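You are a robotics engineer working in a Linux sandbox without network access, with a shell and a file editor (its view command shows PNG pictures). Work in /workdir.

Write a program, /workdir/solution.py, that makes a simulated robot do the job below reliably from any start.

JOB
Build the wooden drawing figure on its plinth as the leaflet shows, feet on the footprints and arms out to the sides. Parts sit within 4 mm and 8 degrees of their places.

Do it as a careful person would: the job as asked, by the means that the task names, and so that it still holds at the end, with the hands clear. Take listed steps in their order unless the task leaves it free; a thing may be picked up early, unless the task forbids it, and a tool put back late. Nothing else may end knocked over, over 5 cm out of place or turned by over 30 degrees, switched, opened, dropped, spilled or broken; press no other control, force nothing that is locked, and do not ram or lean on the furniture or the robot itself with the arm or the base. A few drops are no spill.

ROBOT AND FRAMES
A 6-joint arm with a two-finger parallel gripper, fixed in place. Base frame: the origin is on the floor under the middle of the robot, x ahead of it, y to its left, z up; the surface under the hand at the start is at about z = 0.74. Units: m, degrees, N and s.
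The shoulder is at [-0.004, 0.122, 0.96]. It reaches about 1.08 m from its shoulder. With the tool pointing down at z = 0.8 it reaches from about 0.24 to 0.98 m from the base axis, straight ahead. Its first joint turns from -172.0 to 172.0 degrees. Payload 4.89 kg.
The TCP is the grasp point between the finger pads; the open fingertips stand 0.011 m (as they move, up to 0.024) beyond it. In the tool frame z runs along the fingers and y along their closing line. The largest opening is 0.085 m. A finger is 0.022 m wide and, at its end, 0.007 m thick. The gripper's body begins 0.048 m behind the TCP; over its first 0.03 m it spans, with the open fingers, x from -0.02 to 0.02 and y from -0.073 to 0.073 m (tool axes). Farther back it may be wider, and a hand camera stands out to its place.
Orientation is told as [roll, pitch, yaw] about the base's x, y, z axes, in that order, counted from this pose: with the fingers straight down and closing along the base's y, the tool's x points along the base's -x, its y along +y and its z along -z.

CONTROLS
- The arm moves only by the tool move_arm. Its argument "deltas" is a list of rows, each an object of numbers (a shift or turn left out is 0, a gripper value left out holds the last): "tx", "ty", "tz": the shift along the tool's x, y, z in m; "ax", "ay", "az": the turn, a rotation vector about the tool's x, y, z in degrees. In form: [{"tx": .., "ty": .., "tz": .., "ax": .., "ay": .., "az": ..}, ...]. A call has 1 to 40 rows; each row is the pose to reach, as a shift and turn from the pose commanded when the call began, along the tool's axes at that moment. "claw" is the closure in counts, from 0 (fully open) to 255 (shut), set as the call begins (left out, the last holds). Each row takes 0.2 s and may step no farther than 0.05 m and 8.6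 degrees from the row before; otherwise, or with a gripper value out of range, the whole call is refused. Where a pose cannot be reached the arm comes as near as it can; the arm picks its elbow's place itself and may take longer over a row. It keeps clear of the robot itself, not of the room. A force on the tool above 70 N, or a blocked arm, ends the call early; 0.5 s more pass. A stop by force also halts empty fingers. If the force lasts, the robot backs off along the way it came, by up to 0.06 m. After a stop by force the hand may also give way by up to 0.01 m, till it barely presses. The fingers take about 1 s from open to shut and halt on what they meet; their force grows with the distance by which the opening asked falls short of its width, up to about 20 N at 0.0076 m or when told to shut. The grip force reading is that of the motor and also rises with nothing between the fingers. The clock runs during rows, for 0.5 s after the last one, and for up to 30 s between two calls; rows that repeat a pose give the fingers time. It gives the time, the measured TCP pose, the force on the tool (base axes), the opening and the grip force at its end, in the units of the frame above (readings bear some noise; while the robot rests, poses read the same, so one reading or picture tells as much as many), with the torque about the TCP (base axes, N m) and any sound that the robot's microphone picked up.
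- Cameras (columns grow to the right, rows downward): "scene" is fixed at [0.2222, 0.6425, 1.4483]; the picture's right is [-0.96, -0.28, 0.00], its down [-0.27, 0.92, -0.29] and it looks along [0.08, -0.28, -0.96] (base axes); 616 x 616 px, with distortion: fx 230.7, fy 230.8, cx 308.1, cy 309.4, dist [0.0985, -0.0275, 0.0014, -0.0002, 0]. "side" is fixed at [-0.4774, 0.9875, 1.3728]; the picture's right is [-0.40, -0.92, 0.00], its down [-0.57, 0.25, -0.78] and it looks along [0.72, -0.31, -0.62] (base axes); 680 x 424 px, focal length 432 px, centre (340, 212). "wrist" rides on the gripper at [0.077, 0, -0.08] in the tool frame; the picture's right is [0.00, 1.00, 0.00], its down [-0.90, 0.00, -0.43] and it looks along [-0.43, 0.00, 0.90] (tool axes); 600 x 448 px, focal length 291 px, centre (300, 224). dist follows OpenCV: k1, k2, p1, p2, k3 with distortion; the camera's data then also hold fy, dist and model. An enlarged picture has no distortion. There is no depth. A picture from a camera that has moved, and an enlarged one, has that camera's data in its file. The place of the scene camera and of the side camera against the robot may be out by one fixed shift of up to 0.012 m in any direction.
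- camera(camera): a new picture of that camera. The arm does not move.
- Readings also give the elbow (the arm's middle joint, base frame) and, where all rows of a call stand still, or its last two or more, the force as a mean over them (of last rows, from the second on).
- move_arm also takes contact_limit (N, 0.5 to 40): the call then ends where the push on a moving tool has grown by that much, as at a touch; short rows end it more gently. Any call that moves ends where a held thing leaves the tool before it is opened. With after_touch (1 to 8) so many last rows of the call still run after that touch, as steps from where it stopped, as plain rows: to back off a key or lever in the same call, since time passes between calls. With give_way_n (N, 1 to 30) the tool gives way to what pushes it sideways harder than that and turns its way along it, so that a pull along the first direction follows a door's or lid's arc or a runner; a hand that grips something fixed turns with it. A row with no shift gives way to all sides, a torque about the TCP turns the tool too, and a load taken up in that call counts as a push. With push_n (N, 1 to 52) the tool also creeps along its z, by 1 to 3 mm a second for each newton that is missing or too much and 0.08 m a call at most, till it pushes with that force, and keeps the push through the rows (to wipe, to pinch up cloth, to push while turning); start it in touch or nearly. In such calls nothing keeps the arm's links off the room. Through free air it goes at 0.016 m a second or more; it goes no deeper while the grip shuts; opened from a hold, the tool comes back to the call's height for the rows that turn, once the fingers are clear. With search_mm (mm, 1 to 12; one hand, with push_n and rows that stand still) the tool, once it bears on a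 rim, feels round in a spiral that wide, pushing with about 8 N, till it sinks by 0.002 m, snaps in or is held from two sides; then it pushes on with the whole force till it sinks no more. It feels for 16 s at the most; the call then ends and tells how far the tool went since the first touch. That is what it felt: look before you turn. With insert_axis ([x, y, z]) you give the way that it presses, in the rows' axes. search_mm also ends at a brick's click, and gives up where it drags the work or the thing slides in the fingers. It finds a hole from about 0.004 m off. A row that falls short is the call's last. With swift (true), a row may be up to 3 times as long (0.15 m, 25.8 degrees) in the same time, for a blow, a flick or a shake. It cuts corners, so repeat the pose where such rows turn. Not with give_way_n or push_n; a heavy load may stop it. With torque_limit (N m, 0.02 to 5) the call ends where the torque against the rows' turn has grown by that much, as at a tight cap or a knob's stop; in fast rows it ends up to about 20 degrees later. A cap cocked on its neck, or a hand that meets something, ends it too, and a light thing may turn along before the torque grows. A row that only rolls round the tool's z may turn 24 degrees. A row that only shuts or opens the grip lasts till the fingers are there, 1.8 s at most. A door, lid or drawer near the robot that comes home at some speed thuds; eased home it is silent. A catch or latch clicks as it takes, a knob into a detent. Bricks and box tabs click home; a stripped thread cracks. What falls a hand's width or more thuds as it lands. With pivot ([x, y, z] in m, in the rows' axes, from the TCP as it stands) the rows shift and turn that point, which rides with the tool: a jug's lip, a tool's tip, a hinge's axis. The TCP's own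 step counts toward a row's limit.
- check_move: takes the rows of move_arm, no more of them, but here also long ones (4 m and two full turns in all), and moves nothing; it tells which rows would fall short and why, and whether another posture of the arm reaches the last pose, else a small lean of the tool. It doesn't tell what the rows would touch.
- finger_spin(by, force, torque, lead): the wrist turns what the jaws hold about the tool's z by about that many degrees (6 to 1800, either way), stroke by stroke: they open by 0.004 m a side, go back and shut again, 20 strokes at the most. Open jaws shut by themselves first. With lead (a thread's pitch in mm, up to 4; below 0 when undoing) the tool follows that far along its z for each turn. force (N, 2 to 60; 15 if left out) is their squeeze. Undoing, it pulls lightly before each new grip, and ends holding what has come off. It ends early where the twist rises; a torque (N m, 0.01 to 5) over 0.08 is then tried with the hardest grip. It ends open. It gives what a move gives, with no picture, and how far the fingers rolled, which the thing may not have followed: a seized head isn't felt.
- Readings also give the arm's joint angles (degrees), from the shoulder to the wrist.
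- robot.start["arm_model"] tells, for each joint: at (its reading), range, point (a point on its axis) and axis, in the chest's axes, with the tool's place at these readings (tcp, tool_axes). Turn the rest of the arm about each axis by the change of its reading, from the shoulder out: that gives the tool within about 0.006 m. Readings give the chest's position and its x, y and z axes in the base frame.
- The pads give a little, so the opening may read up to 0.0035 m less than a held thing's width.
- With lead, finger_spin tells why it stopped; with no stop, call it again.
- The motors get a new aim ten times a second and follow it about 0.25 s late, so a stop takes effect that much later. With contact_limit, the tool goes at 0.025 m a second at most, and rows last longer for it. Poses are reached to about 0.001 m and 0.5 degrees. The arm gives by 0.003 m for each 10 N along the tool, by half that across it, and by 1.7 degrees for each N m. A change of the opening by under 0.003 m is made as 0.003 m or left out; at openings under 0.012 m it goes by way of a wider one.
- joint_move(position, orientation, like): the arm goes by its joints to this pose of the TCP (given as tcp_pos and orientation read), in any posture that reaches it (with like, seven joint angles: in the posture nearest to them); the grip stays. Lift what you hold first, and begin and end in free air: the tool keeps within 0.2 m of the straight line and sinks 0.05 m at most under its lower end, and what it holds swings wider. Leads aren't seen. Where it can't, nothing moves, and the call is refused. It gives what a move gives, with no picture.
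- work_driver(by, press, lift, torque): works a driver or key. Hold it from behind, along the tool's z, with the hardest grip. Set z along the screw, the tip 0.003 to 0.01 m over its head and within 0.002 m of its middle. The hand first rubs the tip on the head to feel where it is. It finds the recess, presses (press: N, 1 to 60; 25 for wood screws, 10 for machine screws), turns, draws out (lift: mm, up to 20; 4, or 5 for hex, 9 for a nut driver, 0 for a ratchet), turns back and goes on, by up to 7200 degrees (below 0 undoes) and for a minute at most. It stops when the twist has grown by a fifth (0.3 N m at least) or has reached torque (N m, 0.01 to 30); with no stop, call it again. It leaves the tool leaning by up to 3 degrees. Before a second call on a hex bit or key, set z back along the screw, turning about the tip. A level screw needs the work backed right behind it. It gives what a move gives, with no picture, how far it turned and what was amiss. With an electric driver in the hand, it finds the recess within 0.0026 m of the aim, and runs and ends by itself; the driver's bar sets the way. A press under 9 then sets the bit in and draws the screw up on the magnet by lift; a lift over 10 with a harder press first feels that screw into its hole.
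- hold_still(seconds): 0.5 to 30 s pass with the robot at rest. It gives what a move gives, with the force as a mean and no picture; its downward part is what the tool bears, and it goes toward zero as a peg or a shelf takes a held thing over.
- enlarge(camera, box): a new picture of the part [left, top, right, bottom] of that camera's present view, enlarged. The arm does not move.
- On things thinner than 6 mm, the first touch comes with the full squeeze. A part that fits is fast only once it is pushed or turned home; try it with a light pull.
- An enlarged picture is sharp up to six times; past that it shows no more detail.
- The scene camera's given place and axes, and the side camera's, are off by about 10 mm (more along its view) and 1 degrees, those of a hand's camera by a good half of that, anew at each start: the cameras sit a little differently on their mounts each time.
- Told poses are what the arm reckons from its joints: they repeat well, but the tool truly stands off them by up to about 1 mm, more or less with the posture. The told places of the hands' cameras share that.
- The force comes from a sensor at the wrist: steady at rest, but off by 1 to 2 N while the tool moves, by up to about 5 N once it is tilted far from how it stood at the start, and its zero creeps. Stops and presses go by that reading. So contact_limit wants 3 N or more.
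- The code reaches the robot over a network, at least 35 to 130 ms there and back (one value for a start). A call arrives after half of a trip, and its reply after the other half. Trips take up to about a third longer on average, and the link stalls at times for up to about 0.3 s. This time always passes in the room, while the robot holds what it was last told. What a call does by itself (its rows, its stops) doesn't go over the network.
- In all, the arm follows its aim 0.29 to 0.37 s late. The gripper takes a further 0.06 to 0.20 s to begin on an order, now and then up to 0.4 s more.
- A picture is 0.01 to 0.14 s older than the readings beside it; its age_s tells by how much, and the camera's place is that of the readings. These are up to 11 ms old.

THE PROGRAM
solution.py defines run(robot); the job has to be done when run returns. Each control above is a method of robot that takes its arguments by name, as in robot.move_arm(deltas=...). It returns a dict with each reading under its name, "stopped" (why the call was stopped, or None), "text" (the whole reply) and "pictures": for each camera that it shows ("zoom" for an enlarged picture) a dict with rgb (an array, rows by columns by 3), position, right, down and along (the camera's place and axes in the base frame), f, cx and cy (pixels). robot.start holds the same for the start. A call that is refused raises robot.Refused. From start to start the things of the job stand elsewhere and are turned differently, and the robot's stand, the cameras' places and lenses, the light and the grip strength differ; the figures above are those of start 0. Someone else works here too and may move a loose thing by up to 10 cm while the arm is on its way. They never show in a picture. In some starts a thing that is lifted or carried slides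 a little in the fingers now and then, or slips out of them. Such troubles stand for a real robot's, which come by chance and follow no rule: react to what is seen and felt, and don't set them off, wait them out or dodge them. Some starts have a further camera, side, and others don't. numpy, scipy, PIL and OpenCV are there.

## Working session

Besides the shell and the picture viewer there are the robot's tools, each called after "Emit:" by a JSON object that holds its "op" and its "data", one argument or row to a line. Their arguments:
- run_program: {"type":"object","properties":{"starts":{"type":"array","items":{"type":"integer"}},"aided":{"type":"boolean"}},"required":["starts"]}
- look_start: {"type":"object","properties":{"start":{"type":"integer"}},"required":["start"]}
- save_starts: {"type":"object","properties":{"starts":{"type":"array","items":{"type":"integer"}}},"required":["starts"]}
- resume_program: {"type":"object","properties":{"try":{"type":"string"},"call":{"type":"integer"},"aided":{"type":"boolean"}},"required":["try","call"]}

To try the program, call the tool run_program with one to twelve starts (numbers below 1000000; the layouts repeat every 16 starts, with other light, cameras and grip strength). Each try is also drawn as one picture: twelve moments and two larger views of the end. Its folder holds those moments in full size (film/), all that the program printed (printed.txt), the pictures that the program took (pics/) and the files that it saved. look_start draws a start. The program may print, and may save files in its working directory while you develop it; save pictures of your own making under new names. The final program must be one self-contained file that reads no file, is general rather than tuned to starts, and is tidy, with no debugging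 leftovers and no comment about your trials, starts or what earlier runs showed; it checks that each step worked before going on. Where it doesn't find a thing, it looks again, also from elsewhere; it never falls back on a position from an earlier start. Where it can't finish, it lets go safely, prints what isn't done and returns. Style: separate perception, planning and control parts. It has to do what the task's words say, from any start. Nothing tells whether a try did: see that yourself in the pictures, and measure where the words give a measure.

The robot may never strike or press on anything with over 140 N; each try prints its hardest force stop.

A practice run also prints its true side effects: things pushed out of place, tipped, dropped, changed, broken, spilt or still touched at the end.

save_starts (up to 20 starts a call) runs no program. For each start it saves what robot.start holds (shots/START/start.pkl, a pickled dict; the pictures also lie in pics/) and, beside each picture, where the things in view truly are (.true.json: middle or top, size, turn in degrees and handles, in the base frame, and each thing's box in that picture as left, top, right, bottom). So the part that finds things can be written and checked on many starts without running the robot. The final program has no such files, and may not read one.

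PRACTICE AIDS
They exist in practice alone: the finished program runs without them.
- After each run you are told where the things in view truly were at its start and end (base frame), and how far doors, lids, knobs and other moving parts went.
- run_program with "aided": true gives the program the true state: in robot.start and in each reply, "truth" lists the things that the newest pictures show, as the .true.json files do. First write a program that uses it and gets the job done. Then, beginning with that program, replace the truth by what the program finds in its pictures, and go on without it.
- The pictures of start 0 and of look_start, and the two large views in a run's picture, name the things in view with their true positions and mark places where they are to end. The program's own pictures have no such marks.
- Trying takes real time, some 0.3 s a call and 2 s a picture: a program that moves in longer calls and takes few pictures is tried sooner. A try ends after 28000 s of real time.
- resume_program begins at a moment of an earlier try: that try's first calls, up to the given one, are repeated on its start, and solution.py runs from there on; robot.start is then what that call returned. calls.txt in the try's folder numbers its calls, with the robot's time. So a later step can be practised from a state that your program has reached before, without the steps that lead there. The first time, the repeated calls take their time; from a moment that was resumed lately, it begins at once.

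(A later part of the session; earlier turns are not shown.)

```bash
cd /workdir; cat src/d_survey.py
```

```text
# ======================================================================================
# Perception, part 2: what is on the table
# ======================================================================================

BOARD_HEIGHT = 0.012
LEAFLET_SIZE = (0.43, 0.34)


def level_grid(centre, half, cell, height):
    """Points of a level square: rows run along y, columns along x."""
    steps = np.arange(-round(half / cell), round(half / cell) + 1) * cell
    x, y = np.meshgrid(centre[0] + steps, centre[1] + steps)
    return np.dstack([x, y, np.full_like(x, height)])


def in_sight(view, points, behind=()):
    """Which points of a grid the picture shows, past the hand and the given things."""
    hidden = cv2.dilate(view.silhouette(view.screens), np.ones((15, 15), np.uint8))
    hidden |= cv2.dilate(view.silhouette(behind), np.ones((7, 7), np.uint8))
    pixels = view.project(points)
    return view.contains(pixels, 2) & (view.local(points)[..., 2] > 0.03) & (view.sample(hidden, pixels) == 0)


def plinth_places(view, table):
    """Where the picture shows a dark disc with a light middle, the likeliest first."""
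    cell = 4 * MM
    grid = level_grid(view.pose[:3, 3], 0.9, cell, table + 0.015)
    light, seen = view.sample(view.tones(1)[..., 0], view.project(grid)), in_sight(view, grid)
    middle, score = cv2.GaussianBlur(light, (0, 0), 0.012 / cell), 0.0
    for angle in np.arange(0, 360, 15) * DEG:
        top, beside = (tuple(np.round(heading(angle)[:2] * radius / cell).astype(int)) for radius in (0.047, 0.076))
        on_top, both_seen = np.roll(light, top, (0, 1)), np.roll(seen, top, (0, 1)) & np.roll(seen, beside, (0, 1))
        score += both_seen * np.clip(np.minimum(np.roll(light, beside, (0, 1)), middle) - on_top, -0.3, 0.3) / 7.2
    score = cv2.GaussianBlur(score, (0, 0), 1.5)
    peaks = (score == ndimage.maximum_filter(score, 15)) & (score > 0.5)
    return [(*grid[peaks][k][:2], table) for k in np.argsort(-score[peaks])[:3]]


def fit_plinth(views, place, count=8):
    """The plinth near a place, whichever way it is turned."""
    bodies = [fit(views, Thing(PLINTH, pose_of(place, turn(Z * yaw))), [0.005, 0.005, 0.008, 0, 0, 0.15])
              for yaw in np.arange(2 * count) * np.pi / count]
    return max(bodies, key=lambda body: body.support)


def table_white(views, plinth):
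    """The logarithm of the table's colour where it is lit, from the ground round the plinth."""
    grid = level_grid(plinth[:3, 3], 0.16, 8 * MM, plinth[2, 3])
    colours = np.concatenate([view.sample(view.rgb, view.project(grid))[in_sight(view, grid)] for view in views])
    tones = np.log(colours + 8.0)
    return np.median(tones[tones[:, 2] > np.median(tones[:, 2])], 0)


def wood_map(view, known):
    """How wooden each pixel is and whether it counts; wide wooden areas are furniture, and known things are left out."""
    wood = woodness(view.tones(0.7)).astype(np.float32)
    wide = cv2.morphologyEx((wood > 0.4).astype(np.uint8), cv2.MORPH_OPEN, np.ones((45, 45), np.uint8))
    wood[cv2.dilate(wide, np.ones((25, 25), np.uint8)) > 0] = 0
    hidden = cv2.dilate(view.silhouette(view.screens), np.ones((15, 15), np.uint8))
    hidden |= cv2.dilate(view.silhouette(known), np.ones((5, 5), np.uint8))
    return np.dstack([wood, np.ones_like(wood)]) * (1 - hidden[..., None].astype(np.float32))


def look_up(view, image, points):
    """The image's values where the points show, and zeros where they don't."""
    pixels = np.where(view.local(points)[..., 2:] > 0.03, view.project(points), -9.0)
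    return cv2.remap(image, pixels.astype(np.float32), None, cv2.INTER_LINEAR, borderMode=cv2.BORDER_CONSTANT)


class Finder:
    """Finds loose parts in pictures taken from several sides, as rough guesses for each."""
    CELL = 2 * MM
    FLOORS = (0, BOARD_HEIGHT, PLINTH.pegs[0, 2])
    LEVELS = (0.007, 0.014, 0.021, 0.028)

    def __init__(self, views, table, known, shapes):
        self.views, self.table, self.shapes = views, table, shapes
        self.maps = [wood_map(view, known) for view in views]

    def bulk(self, centre, half):
        """A level grid, and for each of its points how well the pictures agree that wood stands there."""
        grid, bulk = level_grid(centre, half, 4 * MM, self.table), 0.0
        for level in self.LEVELS:
            seen = sum(look_up(view, image, grid + Z * level) for view, image in zip(self.views, self.maps))
            wood, count = np.moveaxis(seen, -1, 0)
            bulk += np.clip((wood - 1.1) / np.maximum(count - 0.9, 0.5) * 2 - 1, 0, 1) * (count > 1.5)
        return grid, bulk

    def guesses(self):
        for shape in self.shapes:
            for index, rest in enumerate(shape.rests):
                turns = 18 if index else 18 // shape.symmetry if shape.symmetry else 1
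                for k in range(turns):
                    yield shape, pose_of(rotation=turn(Z * k * 20 * DEG)) @ rest

    def matches(self, seed):
        """For each way that a part may stand near the seed, the wooden area that it explains, the largest first."""
        level, size, play, shift = 0.015, 61, 18, 10
        grid = level_grid(seed, (size + play) * self.CELL, self.CELL, self.table + level)
        shifts = level_grid((0, 0), shift * self.CELL, self.CELL, 0)
        sights, found = [], []
        for view, image in zip(self.views, self.maps):
            wood, count = np.moveaxis(look_up(view, image, grid), -1, 0)
            eye = view.pose[:3, 3] - grid[size + play, size + play]
            if count[size:-size, size:-size].mean() > 0.3 and np.hypot(*eye[:2]) < 1.5 * eye[2]:
                sights.append((eye, wood - 0.45 * count))
        for shape, pose in self.guesses() if len(sights) > 1 else ():
            scores = np.zeros((len(self.FLOORS), *shifts.shape[:2]))
            pieces = [apply(pose, piece.points) - Z * level for piece in shape.pieces]
            for eye, evidence in sights:
                flat = [(eye + (points - eye) * eye[2] / (eye[2] - points[:, 2:]))[:, :2] for points in pieces]
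                area = covered(evidence, [points / self.CELL for points in flat], play)
                for floor, score in zip(self.FLOORS, scores):
                    parallax = np.clip(eye[:2] / eye[2] * floor / self.CELL, shift - play, play - shift)
                    x, y = np.round(play - shift - parallax).astype(int)
                    score += area[y:y + len(score), x:x + len(score)]
            floor, y, x = np.unravel_index(scores.argmax(), scores.shape)
            found.append((scores.max() / len(sights) * self.CELL ** 2,
                          Thing(shape, shifted(pose, seed + shifts[y, x] + Z * self.FLOORS[floor]))))
        return sorted(found, key=lambda match: -match[0])

    def run(self, centre, half):
        """For each wooden thing in the square, a short list of what it may be."""
        grid, bulk = self.bulk(centre, half)
        bulk = cv2.GaussianBlur(bulk, (0, 0), 2.5)
        peaks = (bulk == ndimage.maximum_filter(bulk, 7)) & (bulk > 0.15)
        for seed in grid[peaks][np.argsort(-bulk[peaks])][:40]:
            matches = self.matches(seed) if self.bulk(seed, 0.016)[1].sum() > 5 else []
            if matches and matches[0][0] > 90 * MM ** 2:
                yield distinct([thing for area, thing in matches if area > 0.6 * matches[0][0]])
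                for view, image in zip(self.views, self.maps):
                    image[cv2.dilate(view.silhouette([matches[0][1]]), np.ones((5, 5), np.uint8)) > 0] = 0


def distinct(things):
    """The first few of each shape that differ in pose, upright ones always among them."""
    kept = []
    for thing in things:
        rivals = [other for other in kept if other.shape is thing.shape and other.upright == thing.upright]
        if len(rivals) < (2 if thing.upright else 4) and all(thing.turn_from(other.pose) > 35 * DEG for other in rivals):
            kept.append(thing)
    return kept


def covered(evidence, outlines, play):
    """The sum of the evidence under convex outlines, drawn round its middle, for each shift up to the play."""
    middle = len(evidence) // 2
    corners = np.clip(np.concatenate(outlines), play - middle + 1, middle - play - 1)
    low, high = np.floor(corners.min(0)).astype(int), np.ceil(corners.max(0)).astype(int) + 1
    mask = np.zeros((high - low)[::-1] * 3, np.uint8)
    for points in outlines:
        cv2.fillConvexPoly(mask, cv2.convexHull(np.round(((points - low) * 3 + 1) * 8).astype(np.int32)), 255, shift=3)
    mask = cv2.resize(mask, None, fx=1 / 3, fy=1 / 3, interpolation=cv2.INTER_AREA).astype(np.float32) / 255
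    (left, top), (right, bottom) = middle + low - play, middle + high + play
    return cv2.matchTemplate(np.ascontiguousarray(evidence[top:bottom, left:right]), mask, cv2.TM_CCORR)


def stereo_points(views):
    """Points in the room at which features of two pictures meet."""
    sift, features, points = cv2.SIFT_create(contrastThreshold=0.02), [], [np.zeros((0, 3))]
    for view in views:
        free = 1 - cv2.dilate(view.silhouette(view.screens), np.ones((15, 15), np.uint8))
        keys, looks = sift.detectAndCompute(cv2.cvtColor(view.rgb, cv2.COLOR_RGB2GRAY), free)
        if len(keys) > 1:
            rays = view.rays([key.pt for key in keys])
            features.append((view.pose[:3, 3], rays / np.linalg.norm(rays, axis=1)[:, None], looks))
    for (eye, rays, looks), (other_eye, other_rays, other_looks) in itertools.combinations(features, 2):
        pairs = [(best.queryIdx, best.trainIdx) for best, second in cv2.BFMatcher().knnMatch(looks, other_looks, 2)
                 if best.distance < 0.8 * second.distance]
        a, b = (some[np.array(pairs, int).reshape(-1, 2)[:, k]] for k, some in enumerate((rays, other_rays)))
        normals, base = np.cross(a, b), other_eye - eye
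        sines = np.linalg.norm(normals, axis=1) + 1e-9
        reach = np.sum(np.cross(base, b) * normals, 1) / sines ** 2
        good = (sines > 0.12) & (np.abs(normals @ base) / sines < 3 * MM) & (reach > 0.1) & (reach < 1.0)
        points.append((eye + a * reach[:, None])[good])
    return np.concatenate(points)


def find_leaflet(points, table):
    """The standing leaflet, from the steep plane that most raised points lie on, or None."""
    points, random, best = points[points[:, 2] > table + 0.025], np.random.default_rng(0), []
    for corners in random.choice(points, (400, 3)) if len(points) > 30 else ():
        normal = unit(np.cross(corners[1] - corners[0], corners[2] - corners[0]))
        on_it = points[np.abs((points - corners[0]) @ normal) < 5 * MM]
        if len(on_it) > len(best) and 0.05 < abs(normal[2]) < 0.85:
            best = on_it
    if len(best) < 30:
        return None
    best = best[cKDTree(best).query(best, 4)[0][:, -1] < 0.04]
    middle = best.mean(0)
    normal = np.linalg.svd(best - middle, full_matrices=False)[2][2]
    normal *= np.sign(normal[2])
    across = unit(np.cross(Z, normal))
    up = np.cross(normal, across)
    left, right = np.percentile((best - middle) @ across, (0.5, 99.5))
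    width, height = LEAFLET_SIZE
    sheet = [(x, y, z) for x in (min(right - width, left - 0.02), max(left + width, right + 0.02))
             for y in (0, height) for z in (0, 3 * MM)]
    return Thing(Shape("leaflet", [np.array(sheet) / MM]),
                 pose_of(middle - up * (middle[2] - table) / up[2], np.c_[across, up, normal]))


def survey_ground(views, table, parts, things):
    """Points on the low things that lie among the parts, such as the peg board, and bare places on the table."""
    cell, places = 5 * MM, np.array([part.middle[:2] for part in parts])
    grid = level_grid(places.mean(0), 0.6, cell, table + 0.6 * BOARD_HEIGHT)
    coloured, lit, count = np.zeros((3, *grid.shape[:2]), np.float32)
    for view in views:
        light, yellow, red = np.moveaxis(view.sample(view.tones(0.7), view.project(grid)), -1, 0)
        seen = in_sight(view, grid, things)
        coloured += seen & ((red > 0.09) | (yellow > 0.2))
        lit += seen & (np.abs(red) < 0.06) & (np.abs(yellow) < 0.1) & (light > -0.3)
        count += seen
    raised = ndimage.binary_opening(ndimage.gaussian_filter(coloured - 0.45 * count, 0.8) > 0.01, iterations=2)
    walls = ConvexHull(np.r_[places, places + 0.01, places - (0.01, 0)]).equations
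    outside = np.max(grid[..., :2] @ walls[:, :2].T + walls[:, 2], -1)
    clean = ndimage.binary_closing((lit > np.maximum(0.4 * count, 1)) | (outside < 0), iterations=3) & ~raised
    bare = (ndimage.distance_transform_edt(clean) * cell > 0.05) & (outside < 0.16)
    return (grid[raised & (outside < 0.1)] * (1, 1, 0) + Z * (table + BOARD_HEIGHT),
            grid[::4, ::4][bare[::4, ::4]] * (1, 1, 0) + Z * table)


def fit_loose(views, thing, others, doubt=1.0):
    """Fits a part that stands or lies by itself."""
    length = np.linalg.svd((thing.points - thing.middle)[:, :2], full_matrices=False)[2][0]
    frame = pose_of(thing.middle, turn(Z * np.arctan2(length[1], length[0])))
    turns = (0.005, 0.005, 0.15 * (thing.shape.symmetry > 0)) if thing.upright else (0.25, 0.07, 0.15)
    return fit(views, thing, np.r_[3 * MM, 3 * MM, 1.5 * MM, turns] * doubt, frame, others)


def overlap(views, thing, others):
    """From 0 to 1: how well the thing's silhouettes cover the wood that is seen there, and nothing else."""
    both, either = 0.0, 1e-9
    for view in views:
        wood, counts = woodness(view.tones(0.7)), 1 - view.silhouette([*others, *view.screens])
        inside = view.silhouette([thing])
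        near = cv2.distanceTransform(1 - inside, cv2.DIST_L2, 3) * view.pixel_size(thing.middle) < 5 * MM
        both += np.sum(counts * wood * inside)
        either += np.sum(counts * near * np.maximum(wood, inside))
    return both / either


def showing(view, thing, others):
    """The share of the thing's surface that lies in the picture and that nothing else covers."""
    points = apply(thing.pose, thing.shape.skin(8 * MM))
    front = [other for other in others if other is not thing and (
        other.shape.name == "leaflet" or view.local(other.middle)[2] < view.local(thing.middle)[2])]
    return in_sight(view, points[None], front).mean()


def telling_views(views, thing, others):
    """Three views that show a thing well, from sides as different as may be."""
    sights = [(showing(view, thing, others), unit(thing.middle - view.pose[:3, 3]), view) for view in views]
    sights, chosen, ways = [sight for sight in sights if sight[0] > 0.4], [], [-Z]
    while sights and len(chosen) < 3:
        best = max(sights, key=lambda sight: sight[0] ** 2 * min(0.7, *(angle_between(sight[1], way) for way in ways)))
        sights = [sight for sight in sights if sight is not best]
        chosen.append(best[2])
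        ways.append(best[1])
    return chosen


def still_there(views, thing, others):
    """Whether wide views agree with a loose part's pose, or don't show its place."""
    views = [view for view in views if showing(view, thing, others) > 0.7]
    return len(views) < 2 or overlap(views, thing, others) > 0.5


def identify(views, guesses, others):
    """For each shape among the guesses, its merit from 0 to 1 and the thing that fits the pictures best."""
    best = {}
    for guess in guesses:
        body = fit_loose(views, guess, others)
        thing = Thing(guess.shape, body.pose)
        merit = body.support * overlap(views, thing, others)
        best[guess.shape] = max(best.get(guess.shape, (-1, None)), (merit, thing), key=lambda pair: pair[0])
    return best


def share_out(sightings, shapes):
    """Gives each of the shapes to at most one of the things sighted, so that they fit best as a whole."""
    merits = np.array([[sighting.get(shape, (0,))[0] for shape in shapes] for sighting in sightings])
    pairs = zip(*linear_sum_assignment(-merits)) if sightings else ()
    return [sightings[row][shapes[column]][1] for row, column in pairs
            if merits[row, column] > max(0.3, 0.8 * max(merit for merit, _ in sightings[row].values()))]


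def stray_wood(view, things, point):
    """Whether the picture shows wood near a point of the table that none of the things accounts for."""
    size = view.pixel_size(point)
    known = cv2.distanceTransform(1 - view.silhouette([*things, *view.screens]), cv2.DIST_L2, 3) * size < 6 * MM
    stray = ndimage.binary_opening((woodness(view.tones(1)) > 0.7) & ~known, iterations=int(4.5 * MM / size) + 1)
    rays = view.rays(np.argwhere(stray)[:, ::-1])
    hits = view.pose[:3, 3] + rays * ((point[2] - view.pose[2, 3]) / np.minimum(rays[:, 2:], -0.01))
    return np.sum(np.linalg.norm(hits - point, axis=1) < 0.09) * size ** 2 > 200 * MM ** 2


def fit_held(views, load):
    """The held part's pose in the tool frame, and whether it sits in the fingers as it was taken."""
    views = [view.from_tool() for view in views]
    pads, spin = pose_of(Z * 0.015), 0.05 * (load.shape.symmetry > 0)
    tight = fit(views, load, [0.3 * MM, 0.7 * MM, 0.4 * MM, 0.025, 0.007, spin], pads)
    loose = fit(views, load, [3 * MM, 1 * MM, 4 * MM, 0.03, 0.1, spin], pads)
    socket, seen = tight.pose[:3, 3], loose.pose[:3, 3]
    aside = np.linalg.norm(np.cross(seen - socket, unit(socket - views[0].pose[:3, 3])))
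    if loose.length > 1.03 * tight.length and (aside > 1.0 * MM or abs(loose.state[4]) > 3 * DEG):
        return loose, False
    return tight, tight.support > 0.6


def fit_figure(views, steps, others):
    """Fits parts of the figure, each riding on the one that bears it, and moves their things to the poses found."""
    bodies = {}
    for step in steps:
        parent, spin = bodies.get(step.parents[0]) if step.pegs else None, 0.05 * (step.shape.symmetry > 0)
        if step.pegs:
            error = step.socket - step.thing.pose[:3, 3]
            step.thing.pose = shifted(step.thing.pose, error if parent else error * Z)
        shift = (0.5, 0.5, 0.4) if parent else (1.5, 1.5, 0.8)
        bodies[step] = Body(step.thing, np.r_[np.array(shift) * MM, step.play, step.play, spin], parent=parent)
    Fitter(views, list(bodies.values()), [thing for thing in others if all(thing is not s.thing for s in steps)]).run()
    for step, body in bodies.items():
        if body.length < 0.015 or body.support < 0.45:
            body.state = np.zeros(6)
        step.thing.pose = body.pose
    return bodies
```

```bash
cd /workdir; cat src/e_kinematics.py src/f_grasps.py
```

```text
# ======================================================================================
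# Planning, part 1: what the arm reaches, the room that it takes up, and its ways
# ======================================================================================

class Kinematics:
    """The arm in its elbow-up posture, with lengths from the robot's own model."""

    def __init__(self, start):
        model = start["arm_model"]
        chest = pose_of(start["chest position"], np.array(start["chest axes"]).T)
        points = apply(chest, np.array(model["point"]))
        tcp = apply(chest, np.array(model["tcp"]))
        tool_z = chest[:3, :3] @ model["tool_axes"][2]
        lateral = chest[:3, :3] @ model["axis"][1]
        self.base = points[0]
        self.offsets = (points[[1, 3, 5]] - self.base) @ lateral
        flat = points - np.outer((points - self.base) @ lateral, lateral)
        self.upper, self.fore = np.linalg.norm(flat[3] - flat[1]), np.linalg.norm(flat[4] - flat[3])
        self.hand = (tcp - points[5]) @ tool_z
        self.wrist = np.linalg.norm(tcp - self.hand * tool_z - points[5])
        limits = np.array(model["range"])[[0, 1, 3, 4, 5, 6]] + np.outer([5, 5, 12, 8, 30, 8], (1, -1))
        limits[4, 0] = 30
        self.limits = np.radians(limits)

    def solve(self, tool):
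        """Joint angles for a tool pose, or None if there are none."""
        z = tool[:3, 2]
        out = tool[:3, 3] - self.hand * z - self.base
        radius = np.hypot(out[0], out[1])
        if radius < self.offsets[2] + 0.05:
            return None
        pan = np.arctan2(out[1], out[0]) - np.arcsin(self.offsets[2] / radius)
        radial, lateral = heading(pan), heading(pan + np.pi / 2)
        rise = np.arctan2(z @ radial, -z[2])
        axis = np.cos(rise) * radial + np.sin(rise) * Z
        r, h = out @ radial - self.wrist * np.cos(rise), out[2] - self.wrist * np.sin(rise)
        bend = (r * r + h * h - self.upper ** 2 - self.fore ** 2) / (2 * self.upper * self.fore)
        if abs(bend) > 1:
            return None
        bend = np.arccos(bend)
        lift = np.arctan2(r, h) - np.arctan2(self.fore * np.sin(bend), self.upper + self.fore * np.cos(bend))
        return np.array([pan, lift, bend, lift + bend + rise, np.arccos(z @ lateral),
                         np.arctan2(tool[:3, 1] @ axis, -tool[:3, 0] @ axis)])

    def reaches(self, tool):
        joints = self.solve(tool)
        return joints is not None and np.all((joints > self.limits[:, 0]) & (joints < self.limits[:, 1]))

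    def forward(self, joints):
        """The tool's pose, and the links as capsules (end, end, radius)."""
        pan, lift, bend, pitch, lean, roll = joints
        radial, lateral = heading(pan), heading(pan + np.pi / 2)
        rise = pitch - lift - bend
        axis, down = np.cos(rise) * radial + np.sin(rise) * Z, np.sin(rise) * radial - np.cos(rise) * Z
        z = np.cos(lean) * lateral + np.sin(lean) * down
        other = np.cos(lean) * down - np.sin(lean) * lateral
        x, y = -np.cos(roll) * axis - np.sin(roll) * other, np.sin(roll) * axis - np.cos(roll) * other
        elbow = self.base + self.upper * (np.sin(lift) * radial + np.cos(lift) * Z)
        inner = elbow + self.fore * (np.sin(lift + bend) * radial + np.cos(lift + bend) * Z) + self.offsets[1] * lateral
        wrist = inner + (self.offsets[2] - self.offsets[1]) * lateral
        crossing = wrist + self.wrist * axis
        tool = pose_of(crossing + self.hand * z, np.c_[x, y, z])
        return tool, [(self.base + self.offsets[0] * lateral, elbow + self.offsets[0] * lateral, 0.065),
                      (elbow + self.offsets[1] * lateral, inner, 0.055),
                      (inner - 0.025 * lateral, wrist + 0.01 * lateral, 0.048),
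                      (wrist - 0.025 * axis, crossing, 0.048),
                      (crossing - 0.025 * z, tool[:3, 3] - 0.12 * z, 0.044),
                      (*apply(tool, [(0.082, -0.012, -0.09), (0.082, 0.012, -0.09)]), 0.028),
                      (*apply(tool, [(0.03, 0, -0.11), (0.075, 0, -0.105)]), 0.022)]

    def nearest_reached(self, tool):
        """The pose drawn back toward the robot until it is in reach."""
        inward = unit((self.base - tool[:3, 3]) * (1, 1, 0))
        return next((pose for pose in (shifted(tool, inward * k * 0.02) for k in range(16)) if self.reaches(pose)), None)


class Space:
    """The table and what stands on it, as points that the arm has to keep clear of."""
    ROOMY = 0.025
    TIGHT = 0.003
    LINK_MARGIN = 0.008

    def __init__(self, kinematics, table, fixed, things):
        self.kinematics, self.table = kinematics, table
        self.points = np.concatenate([fixed] + [apply(thing.pose, thing.shape.skin(4 * MM)) for thing in things])
        self.points = self.points[np.argsort(-self.points[:, 2])]
        self.depths = -self.points[:, 2]

    def above(self, height):
        return self.points[:np.searchsorted(self.depths, -height)]

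    def posture_clearance(self, joints, opening, load=None):
        """The least distance from the arm, the hand and its load to anything, up to a little more than ROOMY."""
        tool, links = self.kinematics.forward(joints)
        least = 1.5 * self.ROOMY
        for start, end, radius in links:
            bottom = min(start[2], end[2]) - radius - self.LINK_MARGIN
            least = min(least, bottom - self.table)
            out, along = self.above(bottom - least) - start, end - start
            if len(out):
                out -= np.clip(out @ along / (along @ along), 0, 1)[:, None] * along
                least = min(least, np.sqrt(np.einsum("ij,ij->i", out, out).min()) - radius - self.LINK_MARGIN)
        bottom = np.min(hand_shape(round(opening, 3)).points @ tool[2, :3]) + tool[2, 3]
        least = min(least, bottom - self.table + MM, box_clearance(apply(inverse(tool), self.above(bottom - least)),
                                                                   finger_boxes(opening)))
        if load is not None:
            pose, corners = tool @ load.pose, load.shape.points
            bottom = np.min(corners @ pose[2, :3]) + pose[2, 3]
            local = apply(inverse(pose), self.above(bottom - least))
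            outside = np.maximum(corners.min(0) - local, local - corners.max(0)).max(1)
            least = min(least, bottom - self.table, outside.min(initial=1.0))
        return least

    def clearance(self, tool, opening, load=None):
        if not self.kinematics.reaches(tool):
            return -1.0
        return self.posture_clearance(self.kinematics.solve(tool), opening, load)

    def stretch(self, start, end):
        """Postures about a centimetre apart on the way between two tool poses."""
        first, last = self.kinematics.solve(start), self.kinematics.solve(end)
        count = int(np.abs(last - first) @ (90, 90, 60, 36, 36, 34) * 0.6 + np.abs(last[5] - first[5]) * 14) + 2
        return np.linspace(first, last, count + 1)[1:]

    def route(self, start, goal, opening, load=None):
        """Tool poses along the lowest way that keeps clear of everything."""
        if self.kinematics.solve(start) is None or not self.kinematics.reaches(goal):
            raise NoWay("a pose is out of reach")
        ends = min(self.posture_clearance(self.kinematics.solve(pose), opening, load) for pose in (start, goal))
        best, best_score = None, -np.inf
        for vias in self.detours(start, goal):
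            stops, postures, score = [start, *vias, goal], [], 1.0
            for index in range(len(stops) - 1):
                stretch = self.stretch(stops[index], stops[index + 1])
                sideways = np.linalg.norm((stops[index] - stops[index + 1])[:2, 3]) + 0.1 * gap(*stops[index:index + 2])[1]
                wanted = np.clip(0.15 * sideways, 2 * self.TIGHT, self.ROOMY)
                if index in (0, len(stops) - 2) and sideways < 0.12:
                    wanted = min(wanted, ends - MM)
                for joints in stretch:
                    least = self.posture_clearance(joints, opening, load)
                    if least < wanted:
                        score = min(score, least / max(wanted, MM) if least > min(self.TIGHT, ends - MM) else -np.inf)
                    if score <= best_score:
                        break
                postures += list(stretch)
                if score <= best_score:
                    break
            if score > best_score:
                best, best_score = postures, score
            if best_score >= 1:
                break
        if best is None:
            raise NoWay("there is no clear way")
        return [self.kinematics.forward(joints)[0] for joints in best[:-1]] + [goal]

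    def detours(self, start, goal):
        yield []
        for height in min(start[2, 3], goal[2, 3]) + np.array([0.03, 0.06, 0.1, 0.15, 0.2, 0.26, 0.32, 0.4]):
            raised = [self.kinematics.nearest_reached(shifted(pose, Z * max(height - pose[2, 3], 0)))
                      for pose in (start, goal)]
            if raised[0] is None or raised[1] is None:
                continue
            yield raised
            middle = self.kinematics.forward(np.mean([self.kinematics.solve(pose) for pose in raised], 0))[0]
            for pull in (0.12, 0.24):
                drawn_in = shifted(middle, unit((self.kinematics.base - middle[:3, 3]) * (1, 1, 0)) * pull)
                if self.kinematics.reaches(drawn_in):
                    yield [raised[0], drawn_in, raised[1]]


def box_clearance(local, boxes):
    """The least distance from points in the tool frame to the hand's boxes."""
    local = np.c_[np.abs(local[:, :2]), local[:, 2]]
    x, y, z = local[(local[:, 0] < 0.06) & (local[:, 1] < 0.115)].T[:, :, None]
    half, inner, outer, back, front = boxes.T
    return np.max([x - half, inner - y, y - outer, back - z, z - front], 0).min(initial=1.0)


# ======================================================================================
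# Planning, part 2: grasps, and moves from one pose of a part to another
# ======================================================================================

@dataclass
class Grip:
    """Where pads can pinch a part (mm): round a point, along an axis or, without one, any way across z."""
    point: tuple
    width: float
    axis: np.ndarray = None
    depth: float = 4.0  # how far the fingertips should pass the point
    exact: bool = False  # whether it holds the part truly enough to set it on a peg


GRIPS = {
    FOOT: [Grip((0, -10, 11), 42.1, Y, 8, True), Grip((0, -20, 11), 20.9, X, 8)],
    SHIN: [Grip((0, 0, 36), 18.3, None, 7, True), Grip((0, 0, 35.1), 70.3, Z, 5)],
    THIGH: [Grip((0, 0, 42), 24.0, None, 9, True), Grip((0, 0, 39), 78.1, Z, 5)],
    PELVIS: [Grip((0, 0, 12.5), 32.6, Y, 8, True), Grip((0, 0, 12.5), 54.0, X, 8), Grip((0, 0, 36.5), 22.8)],
    CHEST: [Grip((0, 0, 46.2), 33.2, Y, 18, True), Grip((0, 0, 24), 44.0, X), Grip((0, 0, 62.5), 14.7),
            Grip((0, 0, 38.8), 77.7, Z, 5)],
    HEAD: [Grip((0, 0, 22), 29.3, None, 8, True), Grip((0, 0, 20), 40.0, Z, 5)],
    UPPER_ARM: [Grip((25, 0, 8.8), 16.1, Y, 6.3, True), Grip((24.8, 0, 8.3), 69.2, X, 5.5)],
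    FOREARM: [Grip((0, 0, 56.5), 9.0, Y, 8, True), Grip((0, 0, 13), 15.8, None, 7, True),
              Grip((0, 0, 35.1), 70.3, Z, 4)],
}
LEANS = np.outer([0, 10, 20, 30, 38, 45, 52, 58, 64, 70], (1, -1)).ravel()[1:] * DEG
LEAN_COST = 1 / (40 * DEG)
STAND_OFF = 0.05
LIFT = 0.03


@dataclass(eq=False)
class Grasp:
    tool: np.ndarray  # in the part's frame
    width: float
    cost: float

    @property
    def opening(self):
        return min(self.width + 0.013, WIDEST)


@dataclass
class Move:
    thing: Thing
    grasp: Grasp
    goal: np.ndarray
    cost: float
    step: Step = None  # the step that the move does; without one it sets the part down on the table


def backed_off(tool, distance=STAND_OFF):
    return tool @ pose_of((0, 0, -distance))


def closing_lines(grip, down):
    """The grip's closing lines that lie about level, in the part's frame."""
    if grip.axis is not None:
        return [grip.axis, -grip.axis] if abs(grip.axis @ down) < 0.25 else []
    if abs(down[2]) > 0.95:
        return [heading(angle) for angle in np.arange(0, 360, 15) * DEG]
    return [unit(np.cross(Z, down)), unit(np.cross(down, Z))]


def fits_hand(shape, grasp):
    """Whether the pads meet the part at the grip, and nothing else of the hand meets it."""
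    local = apply(inverse(grasp.tool), shape.skin(1.5 * MM))
    between = (np.abs(local[:, 0]) < 0.012) & (local[:, 2] < fingertips(grasp.width) + MM)
    return (np.abs(local[between, 1]).max() < grasp.width / 2 + 0.7 * MM
            and box_clearance(local, finger_boxes(grasp.width)[1:]) > 2 * MM)


def grasps_of(thing, floor, exact):
    """Ways to hold a thing that keep the fingertips above the floor that it stands on."""
    down = -thing.pose[2, :3]
    for rank, grip in enumerate(GRIPS[thing.shape]):
        if exact and not grip.exact:
            continue
        width = grip.width * MM
        corners = hand_shape(round(width, 3)).points
        for y, lean in itertools.product(closing_lines(grip, down), LEANS[:7] if exact else LEANS):
            z = turn(y * lean) @ unit(down - (down @ y) * y)
            axes = np.c_[np.cross(y, z), y, z]
            for depth, aside in ((grip.depth, 0), (5, 0), (4.5, 4), (4, 7)):
                tcp = np.array(grip.point) * MM + axes @ (np.sign(lean) * aside * MM, 0, depth * MM - fingertips(width))
                grasp = Grasp(pose_of(tcp, axes), width,
                              abs(lean) / (20 * DEG) + 0.1 * aside + 0.5 * (depth < grip.depth) + 1.3 * rank)
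                if apply(thing.pose @ grasp.tool, corners)[:, 2].min() > floor + 2.2 * MM and fits_hand(thing.shape, grasp):
                    yield grasp
                    break


def working_cost(space, tool, grasp):
    """How awkward it is to come to this tool pose along the fingers and to leave it upward; inf if impossible."""
    poses = (tool, backed_off(tool), shifted(tool, Z * LIFT), backed_off(tool, STAND_OFF / 2))
    if not all(space.kinematics.reaches(pose) for pose in poses):
        return np.inf
    cost = angle_between(tool[:3, 2], -Z) * LEAN_COST
    for pose in poses:
        least = space.clearance(pose, grasp.opening)
        if least < space.TIGHT:
            return np.inf
        cost += 0.4 * max(1 - least / 0.012, 0)
    joints = space.kinematics.solve(poses[1])
    return cost + 2 * max(1 - joints[2] / (35 * DEG), 0) + 2 * max(abs(joints[5]) / (150 * DEG) - 1, 0)


def picks_of(space, thing, exact, bias=lambda tool: 0.0):
    """The grasps that the arm can take the thing with, and their costs, the cheapest first."""
    picks = [(grasp.cost + bias(thing.pose @ grasp.tool) + working_cost(space, thing.pose @ grasp.tool, grasp), grasp)
             for grasp in grasps_of(thing, max(space.table, thing.points[:, 2].min()), exact)]
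    return sorted((pick for pick in picks if pick[0] < np.inf), key=lambda pick: pick[0])


def best_move(space, thing, picks, goals, extra=lambda goal, tool: 0.0):
    """The cheapest way to take the thing to one of the goals in one grasp, or None."""
    options = [(cost + extra(goal, tool), angle_between(tool[:3, 2], -Z) * LEAN_COST, grasp, goal, tool)
               for cost, grasp in picks for goal in goals for tool in [goal @ grasp.tool] if tool[2, 2] < -0.3]
    best = Move(thing, None, None, np.inf)
    for cost, least, grasp, goal, tool in sorted(options, key=lambda option: option[0] + option[1])[:1000]:
        if cost + least >= best.cost - 0.02:
            break
        cost += working_cost(space, tool, grasp)
        if cost < best.cost:
            best = Move(thing, grasp, goal, cost)
    return best if best.grasp else None


def viewpoints(space, hover, opening, load=None, count=2):
    """Tool poses round a hovering one from which the camera sees what is under the hand from different sides."""
    chosen = []
    for side in (1, -1, 0)[:count]:
        offsets = [(x, side * y, z) for z in (0, -0.02, -0.045) for x, y in
                   ((-0.045, 0.04), (-0.02, 0.045), (0, 0.045), (-0.06, 0.015), (0, 0.025), (0.02, 0.03), (0, 0))]
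        poses = (hover @ pose_of(offset) for offset in offsets)
        chosen += itertools.islice((pose for pose in poses if space.clearance(pose, opening, load) > 0.01
                                    and all(gap(pose, other)[0] > 0.03 for other in chosen)), 1)
    return chosen if len(chosen) > 1 else chosen + [hover]


def looking_at(point, distance, bearing, lean=0.0):
    """The tool pose whose camera looks at a point, along a bearing, with the fingers leaning that way."""
    rotation = turn(Z * bearing) @ turn(Y * -lean) @ TOOL_DOWN
    camera = pose_of(rotation=rotation) @ CAMERA_ON_TOOL
    return pose_of(np.asarray(point) - distance * camera[:3, 2] - camera[:3, 3], rotation)


def outward_bearing(kinematics, point):
    """The bearing of the camera's view of a point when the wrist is not rolled."""
    return np.arctan2(*(point - kinematics.base)[1::-1]) - 12 * DEG


def calibration_poses(kinematics, point):
    """Near views of a low point with the wrist rolled and leaning in different ways, the fingers above all parts."""
    outward = outward_bearing(kinematics, point)
    return [looking_at(point, distance, outward + turned * DEG, lean * DEG)
            for distance, turned, lean in ((0.24, 130, 0), (0.24, 40, 0), (0.35, 0, 25), (0.24, -40, 0), (0.24, -130, 0))]


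def ring_round(kinematics, point, height, count):
    """Tool poses at a height over the point that look at it from all sides."""
    poses = []
    for turned, lean in zip(np.linspace(-150, 150, count) * DEG, itertools.cycle((3 * DEG, 13 * DEG))):
        pose = looking_at(point, (height + 0.08) / np.cos(25 * DEG + lean), outward_bearing(kinematics, point) + turned, lean)
        poses.append(kinematics.nearest_reached(pose_of((*pose[:2, 3], point[2] + height), pose[:3, :3])))
    return [pose for pose in poses if pose is not None]
```

```bash
cd /workdir; cat src/f_plan.py src/g_arm.py
```

```text
# ======================================================================================
# Planning, part 3: what is known of the table, and which move comes next
# ======================================================================================

class World:
    def __init__(self, kinematics):
        self.kinematics = kinematics
        self.table = 0.74  # as the task tells it, until it is measured
        self.steps, self.loose, self.leaflet = leaflet_steps(), [], []
        self.fixed, self.spots = np.zeros((2, 0, 3))

    @property
    def plinth(self):
        return self.steps[0].thing.pose

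    @property
    def figure(self):
        return [step.thing for step in self.steps if step.thing]

    @property
    def open_steps(self):
        return [step for step in self.steps if not step.thing]

    @property
    def missing(self):
        """The shapes of the parts that are still needed and whose places aren't known."""
        wanted = Counter(step.shape for step in self.open_steps) - Counter(thing.shape for thing in self.loose)
        return list(wanted.elements())

    def things(self, *but):
        return [thing for thing in self.figure + self.loose if thing not in but]

    def space(self, *but):
        return Space(self.kinematics, self.table, self.fixed, self.things(*but))

    def wary_space(self, *but, turn_of=None):
        """The space for work on the table, with a wide berth round the figure; with turn_of, as it will be at that step."""
        earlier = self.steps[:self.steps.index(turn_of)] if turn_of else []
        figure = self.figure + [Thing(step.shape, step.drawn(self.plinth)) for step in earlier if not step.thing]
        loose = [thing for thing in self.loose if all(step.shape is not thing.shape for step in earlier)]
        skin = np.concatenate([apply(thing.pose, thing.shape.skin(8 * MM)) for thing in figure if thing not in but])
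        berth = [skin[skin[:, 2] > self.table + 0.09] + 0.014 * way for way in (X, -X, Y, -Y, Z)]
        return Space(self.kinematics, self.table, np.concatenate([self.fixed, *berth]),
                     [thing for thing in figure + loose if thing not in but])

    def take_out(self, step):
        """Counts the step, and all that rests on it, as not done."""
        for other in [step, *self.borne_by(step)]:
            other.thing = None

    def borne_by(self, step):
        """The parts in place that rest on this step's part, directly or not, in the order of the leaflet."""
        borne = []
        for other in self.steps:
            if other.thing and any(parent is step or parent in borne for parent in other.parents):
                borne.append(other)
        return borne

    def linked(self, step):
        """The parts in place that lean together with this step's part."""
        chest = next(other for other in self.steps if other.shape is CHEST)
        upper = [chest, *self.borne_by(chest)]
        return upper if step in upper else [step]


class Planner:
    def __init__(self, world):
        self.world = world
        self.within_reach = {}  # parts that the growing figure won't wall in, with the poses that this holds for
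        self.failed = []  # tool poses at which a grasp went wrong

    def next_move(self, step):
        """The move that does the step, or else one that prepares it."""
        things = [thing for thing in self.world.loose if thing.shape is step.shape]
        for plan in (self.fitting, self.staging, self.clearing):
            moves = [move for move in (plan(thing, step) for thing in things) if move]
            if moves:
                return min(moves, key=lambda move: move.cost)
        raise Trouble(f"there is no way to take a {step.shape.name} to its place")

    def early_move(self, step):
        """A move that brings out a part before the figure walls it in, or None."""
        for thing in self.world.loose:
            if thing.shape is not step.shape and gap(self.within_reach.get(thing, np.eye(4)), thing.pose)[0] > 0.005:
                picks = picks_of(self.world.wary_space(thing, turn_of=self.last_turn(thing)), thing, True)
                if picks and picks[0][0] < 2.5:
                    self.within_reach[thing] = thing.pose
                elif move := self.staging(thing):
                    return move
        return None

    def again(self, move, like):
        """The move planned anew for its part's present pose, with the tool as near as may be to the given pose."""
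        move = (self.fitting if move.step else self.staging)(move.thing, move.step, like)
        if move is None:
            raise Trouble("the part can't be taken as planned")
        return move

    def picks(self, thing, exact, like=None):
        def bias(tool):
            failures = sum(distance < 0.015 and angle < 20 * DEG for distance, angle in map(gap, self.failed, itertools.repeat(tool)))
            return 1.5 * failures + (0 if like is None else gap(like, tool)[1])

        on_figure = thing.middle[2] > self.world.table + 0.09
        return picks_of(self.world.space(thing) if on_figure else self.world.wary_space(thing), thing, exact, bias)

    def last_turn(self, thing):
        return [step for step in self.world.steps if step.shape is thing.shape][-1]

    def fitting(self, thing, step, like=None):
        """The best way to take an upright part straight to its seat, with the camera on the seat's side of the figure."""
        if not thing.upright:
            return None
        plinth = self.world.plinth
        side = np.clip(apply(inverse(plinth), step.drawn(plinth)[:3, 3])[0] / 0.01, -1, 1)

        def blindness(_, tool):
            facing = tool[:3, 0] @ plinth[:3, 0]
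            return 0.4 * (1 - (facing * side if abs(side) > 0.5 else abs(facing)))

        move = best_move(self.world.space(thing), thing, self.picks(thing, True, like),
                         alike(thing.shape, step.seat(plinth)), blindness)
        return move and replace(move, step=step)

    def staging(self, thing, _=None, like=None):
        """The best way to set a part down in the open: upright, or else as near to it as can be."""
        return self.setting_down(thing, self.picks(thing, False, like))

    def setting_down(self, thing, picks):
        space, spots = self.world.wary_space(thing), self.open_spots(thing) if picks else []
        for stage, rotations in enumerate(ways_up(thing)):
            moves = []
            for rank, spot in enumerate(spots):
                goals = [stood(thing.shape, turn(Z * yaw) @ rotation, spot)
                         for rotation in rotations for yaw in np.arange(0, 360, 20) * DEG]
                move = best_move(space, thing, picks, goals)
                moves += [replace(move, cost=move.cost + 0.15 * rank + 3 * stage)] if move else []
                if len(moves) > 1:
                    break
            if moves:
                return min(moves, key=lambda move: move.cost)
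        return None

    def clearing(self, thing, _=None):
        """A move that takes a neighbour out of the way of a part that can't be grasped."""
        near = [other for other in self.world.loose if other is not thing and gap(other.pose, thing.pose)[0] < 0.16]
        for other in sorted(near, key=lambda other: gap(other.pose, thing.pose)[0]):
            if picks_of(self.world.wary_space(thing, other), thing, False) and (move := self.staging(other)):
                return move
        return None

    def open_spots(self, thing):
        """A few places on the table with much room round them and within easy reach, the best first."""
        world = self.world
        taken = np.concatenate([world.fixed, *(other.points for other in world.things(thing))])
        room = cKDTree(taken[:, :2]).query(world.spots[:, :2])[0]
        radius, from_figure, way = (np.linalg.norm(world.spots[:, :2] - point[:2], axis=1)
                                    for point in (world.kinematics.base, world.plinth[:3, 3], thing.middle))
        merit = np.minimum(room, 0.13) - 0.5 * np.maximum(np.abs(radius - 0.6) - 0.1, 0) - 0.08 * way
        merit[(room < 0.055) | (from_figure < 0.17) | (way < 0.04)] = -np.inf
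        chosen = []
        for index in np.argsort(-merit)[:np.isfinite(merit).sum()]:
            if len(chosen) < 7 and all(np.linalg.norm(world.spots[index] - spot) > 0.07 for spot in chosen):
                chosen.append(world.spots[index])
        return chosen


def ways_up(thing):
    """Groups of rotations to set a part down in, the most wanted first."""
    shape, down = thing.shape, -thing.pose[2, :3]
    yield [np.eye(3)]
    if thing.upright:
        return
    axis = unit(np.cross(-Z, down))
    tilts = [turn(axis * angle) @ -Z for angle in np.arange(0, 50, 2) * DEG]
    rises = np.diff(np.max((shape.points - shape.middle) @ np.transpose(tilts), 0))
    tipping = np.argmax(np.r_[rises, -1] <= 0)
    if tipping > 8:
        for share in (0.3, 0.6):
            yield [swing(tilts[int(share * tipping)], -Z)]
    nearer = [rest[:3, :3] for rest in shape.rests[1:] if angle_between(rest[2, :3], Z) < angle_between(down, -Z) - 40 * DEG]
    if nearer:
        yield [rest @ spin[:3, :3] for rest in nearer for spin in alike(shape, np.eye(4))[::2]]
    yield [thing.pose[:3, :3]]


# ======================================================================================
# Control, part 1: the arm, the fingers and the wrist camera
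# ======================================================================================

class Arm:
    def __init__(self, robot):
        self.robot, self.reading = robot, robot.start
        self.lens = robot.start["pictures"]["wrist"]
        self.mount, self.white = np.eye(4), np.zeros(3)
        self.aim = self.pose
        self.load = None  # the held thing, in the tool frame
        self.grasp = None

    @property
    def pose(self):
        rotation = Rotation.from_euler("xyz", self.reading["orientation"], degrees=True).as_matrix()
        return pose_of(self.reading["tcp_pos"], rotation @ TOOL_DOWN)

    @property
    def opening(self):
        return max(self.reading["opening"], 0.0)

    @property
    def held(self):
        return self.load and Thing(self.load.shape, self.pose @ self.load.pose)

    @property
    def force(self):
        return np.array(self.reading.get("mean force", self.reading["contact_force"]))

    def send(self, poses, rest, **options):
        """One call through the poses; tells whether it ran to its end."""
        back, rows = inverse(self.aim), []
        for pose in poses:
            step = back @ pose
            values = np.r_[step[:3, 3], turn_vector(step[:3, :3]) / DEG]
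            rows.append(dict(zip(("tx", "ty", "tz", "ax", "ay", "az"), map(float, values))))
        try:
            self.reading = self.robot.move_arm(deltas=rows + rows[-1:] * rest, **options)
        except self.robot.Refused as refusal:
            self.aim = self.pose
            raise Trouble(f"a move was refused: {refusal}")
        self.reckon(poses[-1])
        if self.load and (self.opening < self.grasp.width - 0.005 or "left the tool" in (self.reading["stopped"] or "")):
            name, self.load = self.load.shape.name, None
            raise Trouble(f"the {name} slipped out of the fingers")
        return not self.reading["stopped"] and gap(self.pose, poses[-1])[0] < 0.012

    def reckon(self, asked):
        """Keeps track of the commanded pose. The arm follows it in coarse steps, so readings correct it only slowly."""
        distance, angle = gap(asked, self.pose)
        if self.reading["stopped"] or distance > 0.012:
            self.aim = self.pose
        elif np.linalg.norm(self.force) > 3:
            self.aim = asked
        else:
            error = inverse(asked) @ self.pose
            self.aim = asked @ pose_of(error[:3, 3] * max(0.15, 1 - 1.0 * MM / (distance + 1e-9)),
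                                       turn(turn_vector(error[:3, :3]) * max(0.08, 1 - 0.5 * DEG / (angle + 1e-9))))

    def follow(self, way, rest=2, **options):
        """Runs along a finely drawn way in as few rows as the robot takes."""
        poses, last = [], self.aim
        for pose, following in zip(way, way[1:]):
            distance, angle = gap(last, following)
            if distance > min(0.02 + 0.01 * len(poses), 0.042) or angle > 7.6 * DEG:
                poses.append(pose)
                last = pose
        poses.append(way[-1])
        while poses:
            some, poses = poses[:36], poses[36:]
            if not self.send(some, 0 if poses else rest, **options):
                raise Trouble(f"the arm was stopped on its way ({self.reading['stopped']})")

    def slide(self, goal, stride=0.02, rest=2, **options):
        """A straight move; tells whether it ran to its end."""
        start = self.aim
        distance, angle = gap(start, goal)
        count = int(np.clip(max(distance / stride, angle / (5 * DEG)), 0, 35)) + 1
        spin = turn_vector(goal[:3, :3] @ start[:3, :3].T)
        return self.send([pose_of(start[:3, 3] + share * (goal - start)[:3, 3], turn(share * spin) @ start[:3, :3])
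                          for share in np.arange(1, count + 1) / count], rest, **options)

    @staticmethod
    def claw_for(opening):
        return int(np.clip(round((0.0853 - opening) / 0.000334), 0, 255))

    def set_fingers(self, opening):
        self.send([self.aim], 2, claw=self.claw_for(opening))

    def grip(self, thing, grasp):
        """Shuts the fingers on a thing; tells whether they stopped at its width."""
        load = Thing(thing.shape, inverse(self.pose) @ thing.pose)
        self.set_fingers(0)
        if abs(self.opening - grasp.width + 0.0005) < 0.003:
            self.load, self.grasp = load, grasp
        return self.load is not None

    def release(self):
        self.load = None
        self.set_fingers(self.grasp.opening)

    def look(self, points=None, margin=1.15):
        """A picture from the wrist, enlarged round the points if there are any."""
        tool = self.pose
        whole = View(self.lens, tool, self.mount)
        pixels = np.array([(0, 0), whole.size]) if points is None else np.clip(whole.project(points) + 0.5, 0, whole.size)
        low, high = pixels.min(0), pixels.max(0)
        half = np.clip(np.max((high - low + 12) / whole.size) * margin, 0.17, 0.999) * whole.size / 2
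        middle = np.clip((low + high) / 2, half + 0.01, whole.size - half - 0.01)
        box = [float(value) for value in np.r_[middle - half, middle + half]]
        screens = [Thing(hand_shape(round(self.opening, 3)), tool)] + [self.held] * bool(self.load)
        view = View(self.robot.enlarge(camera="wrist", box=box)["pictures"]["zoom"], tool, self.mount, screens)
        view.white = self.white
        return view
```

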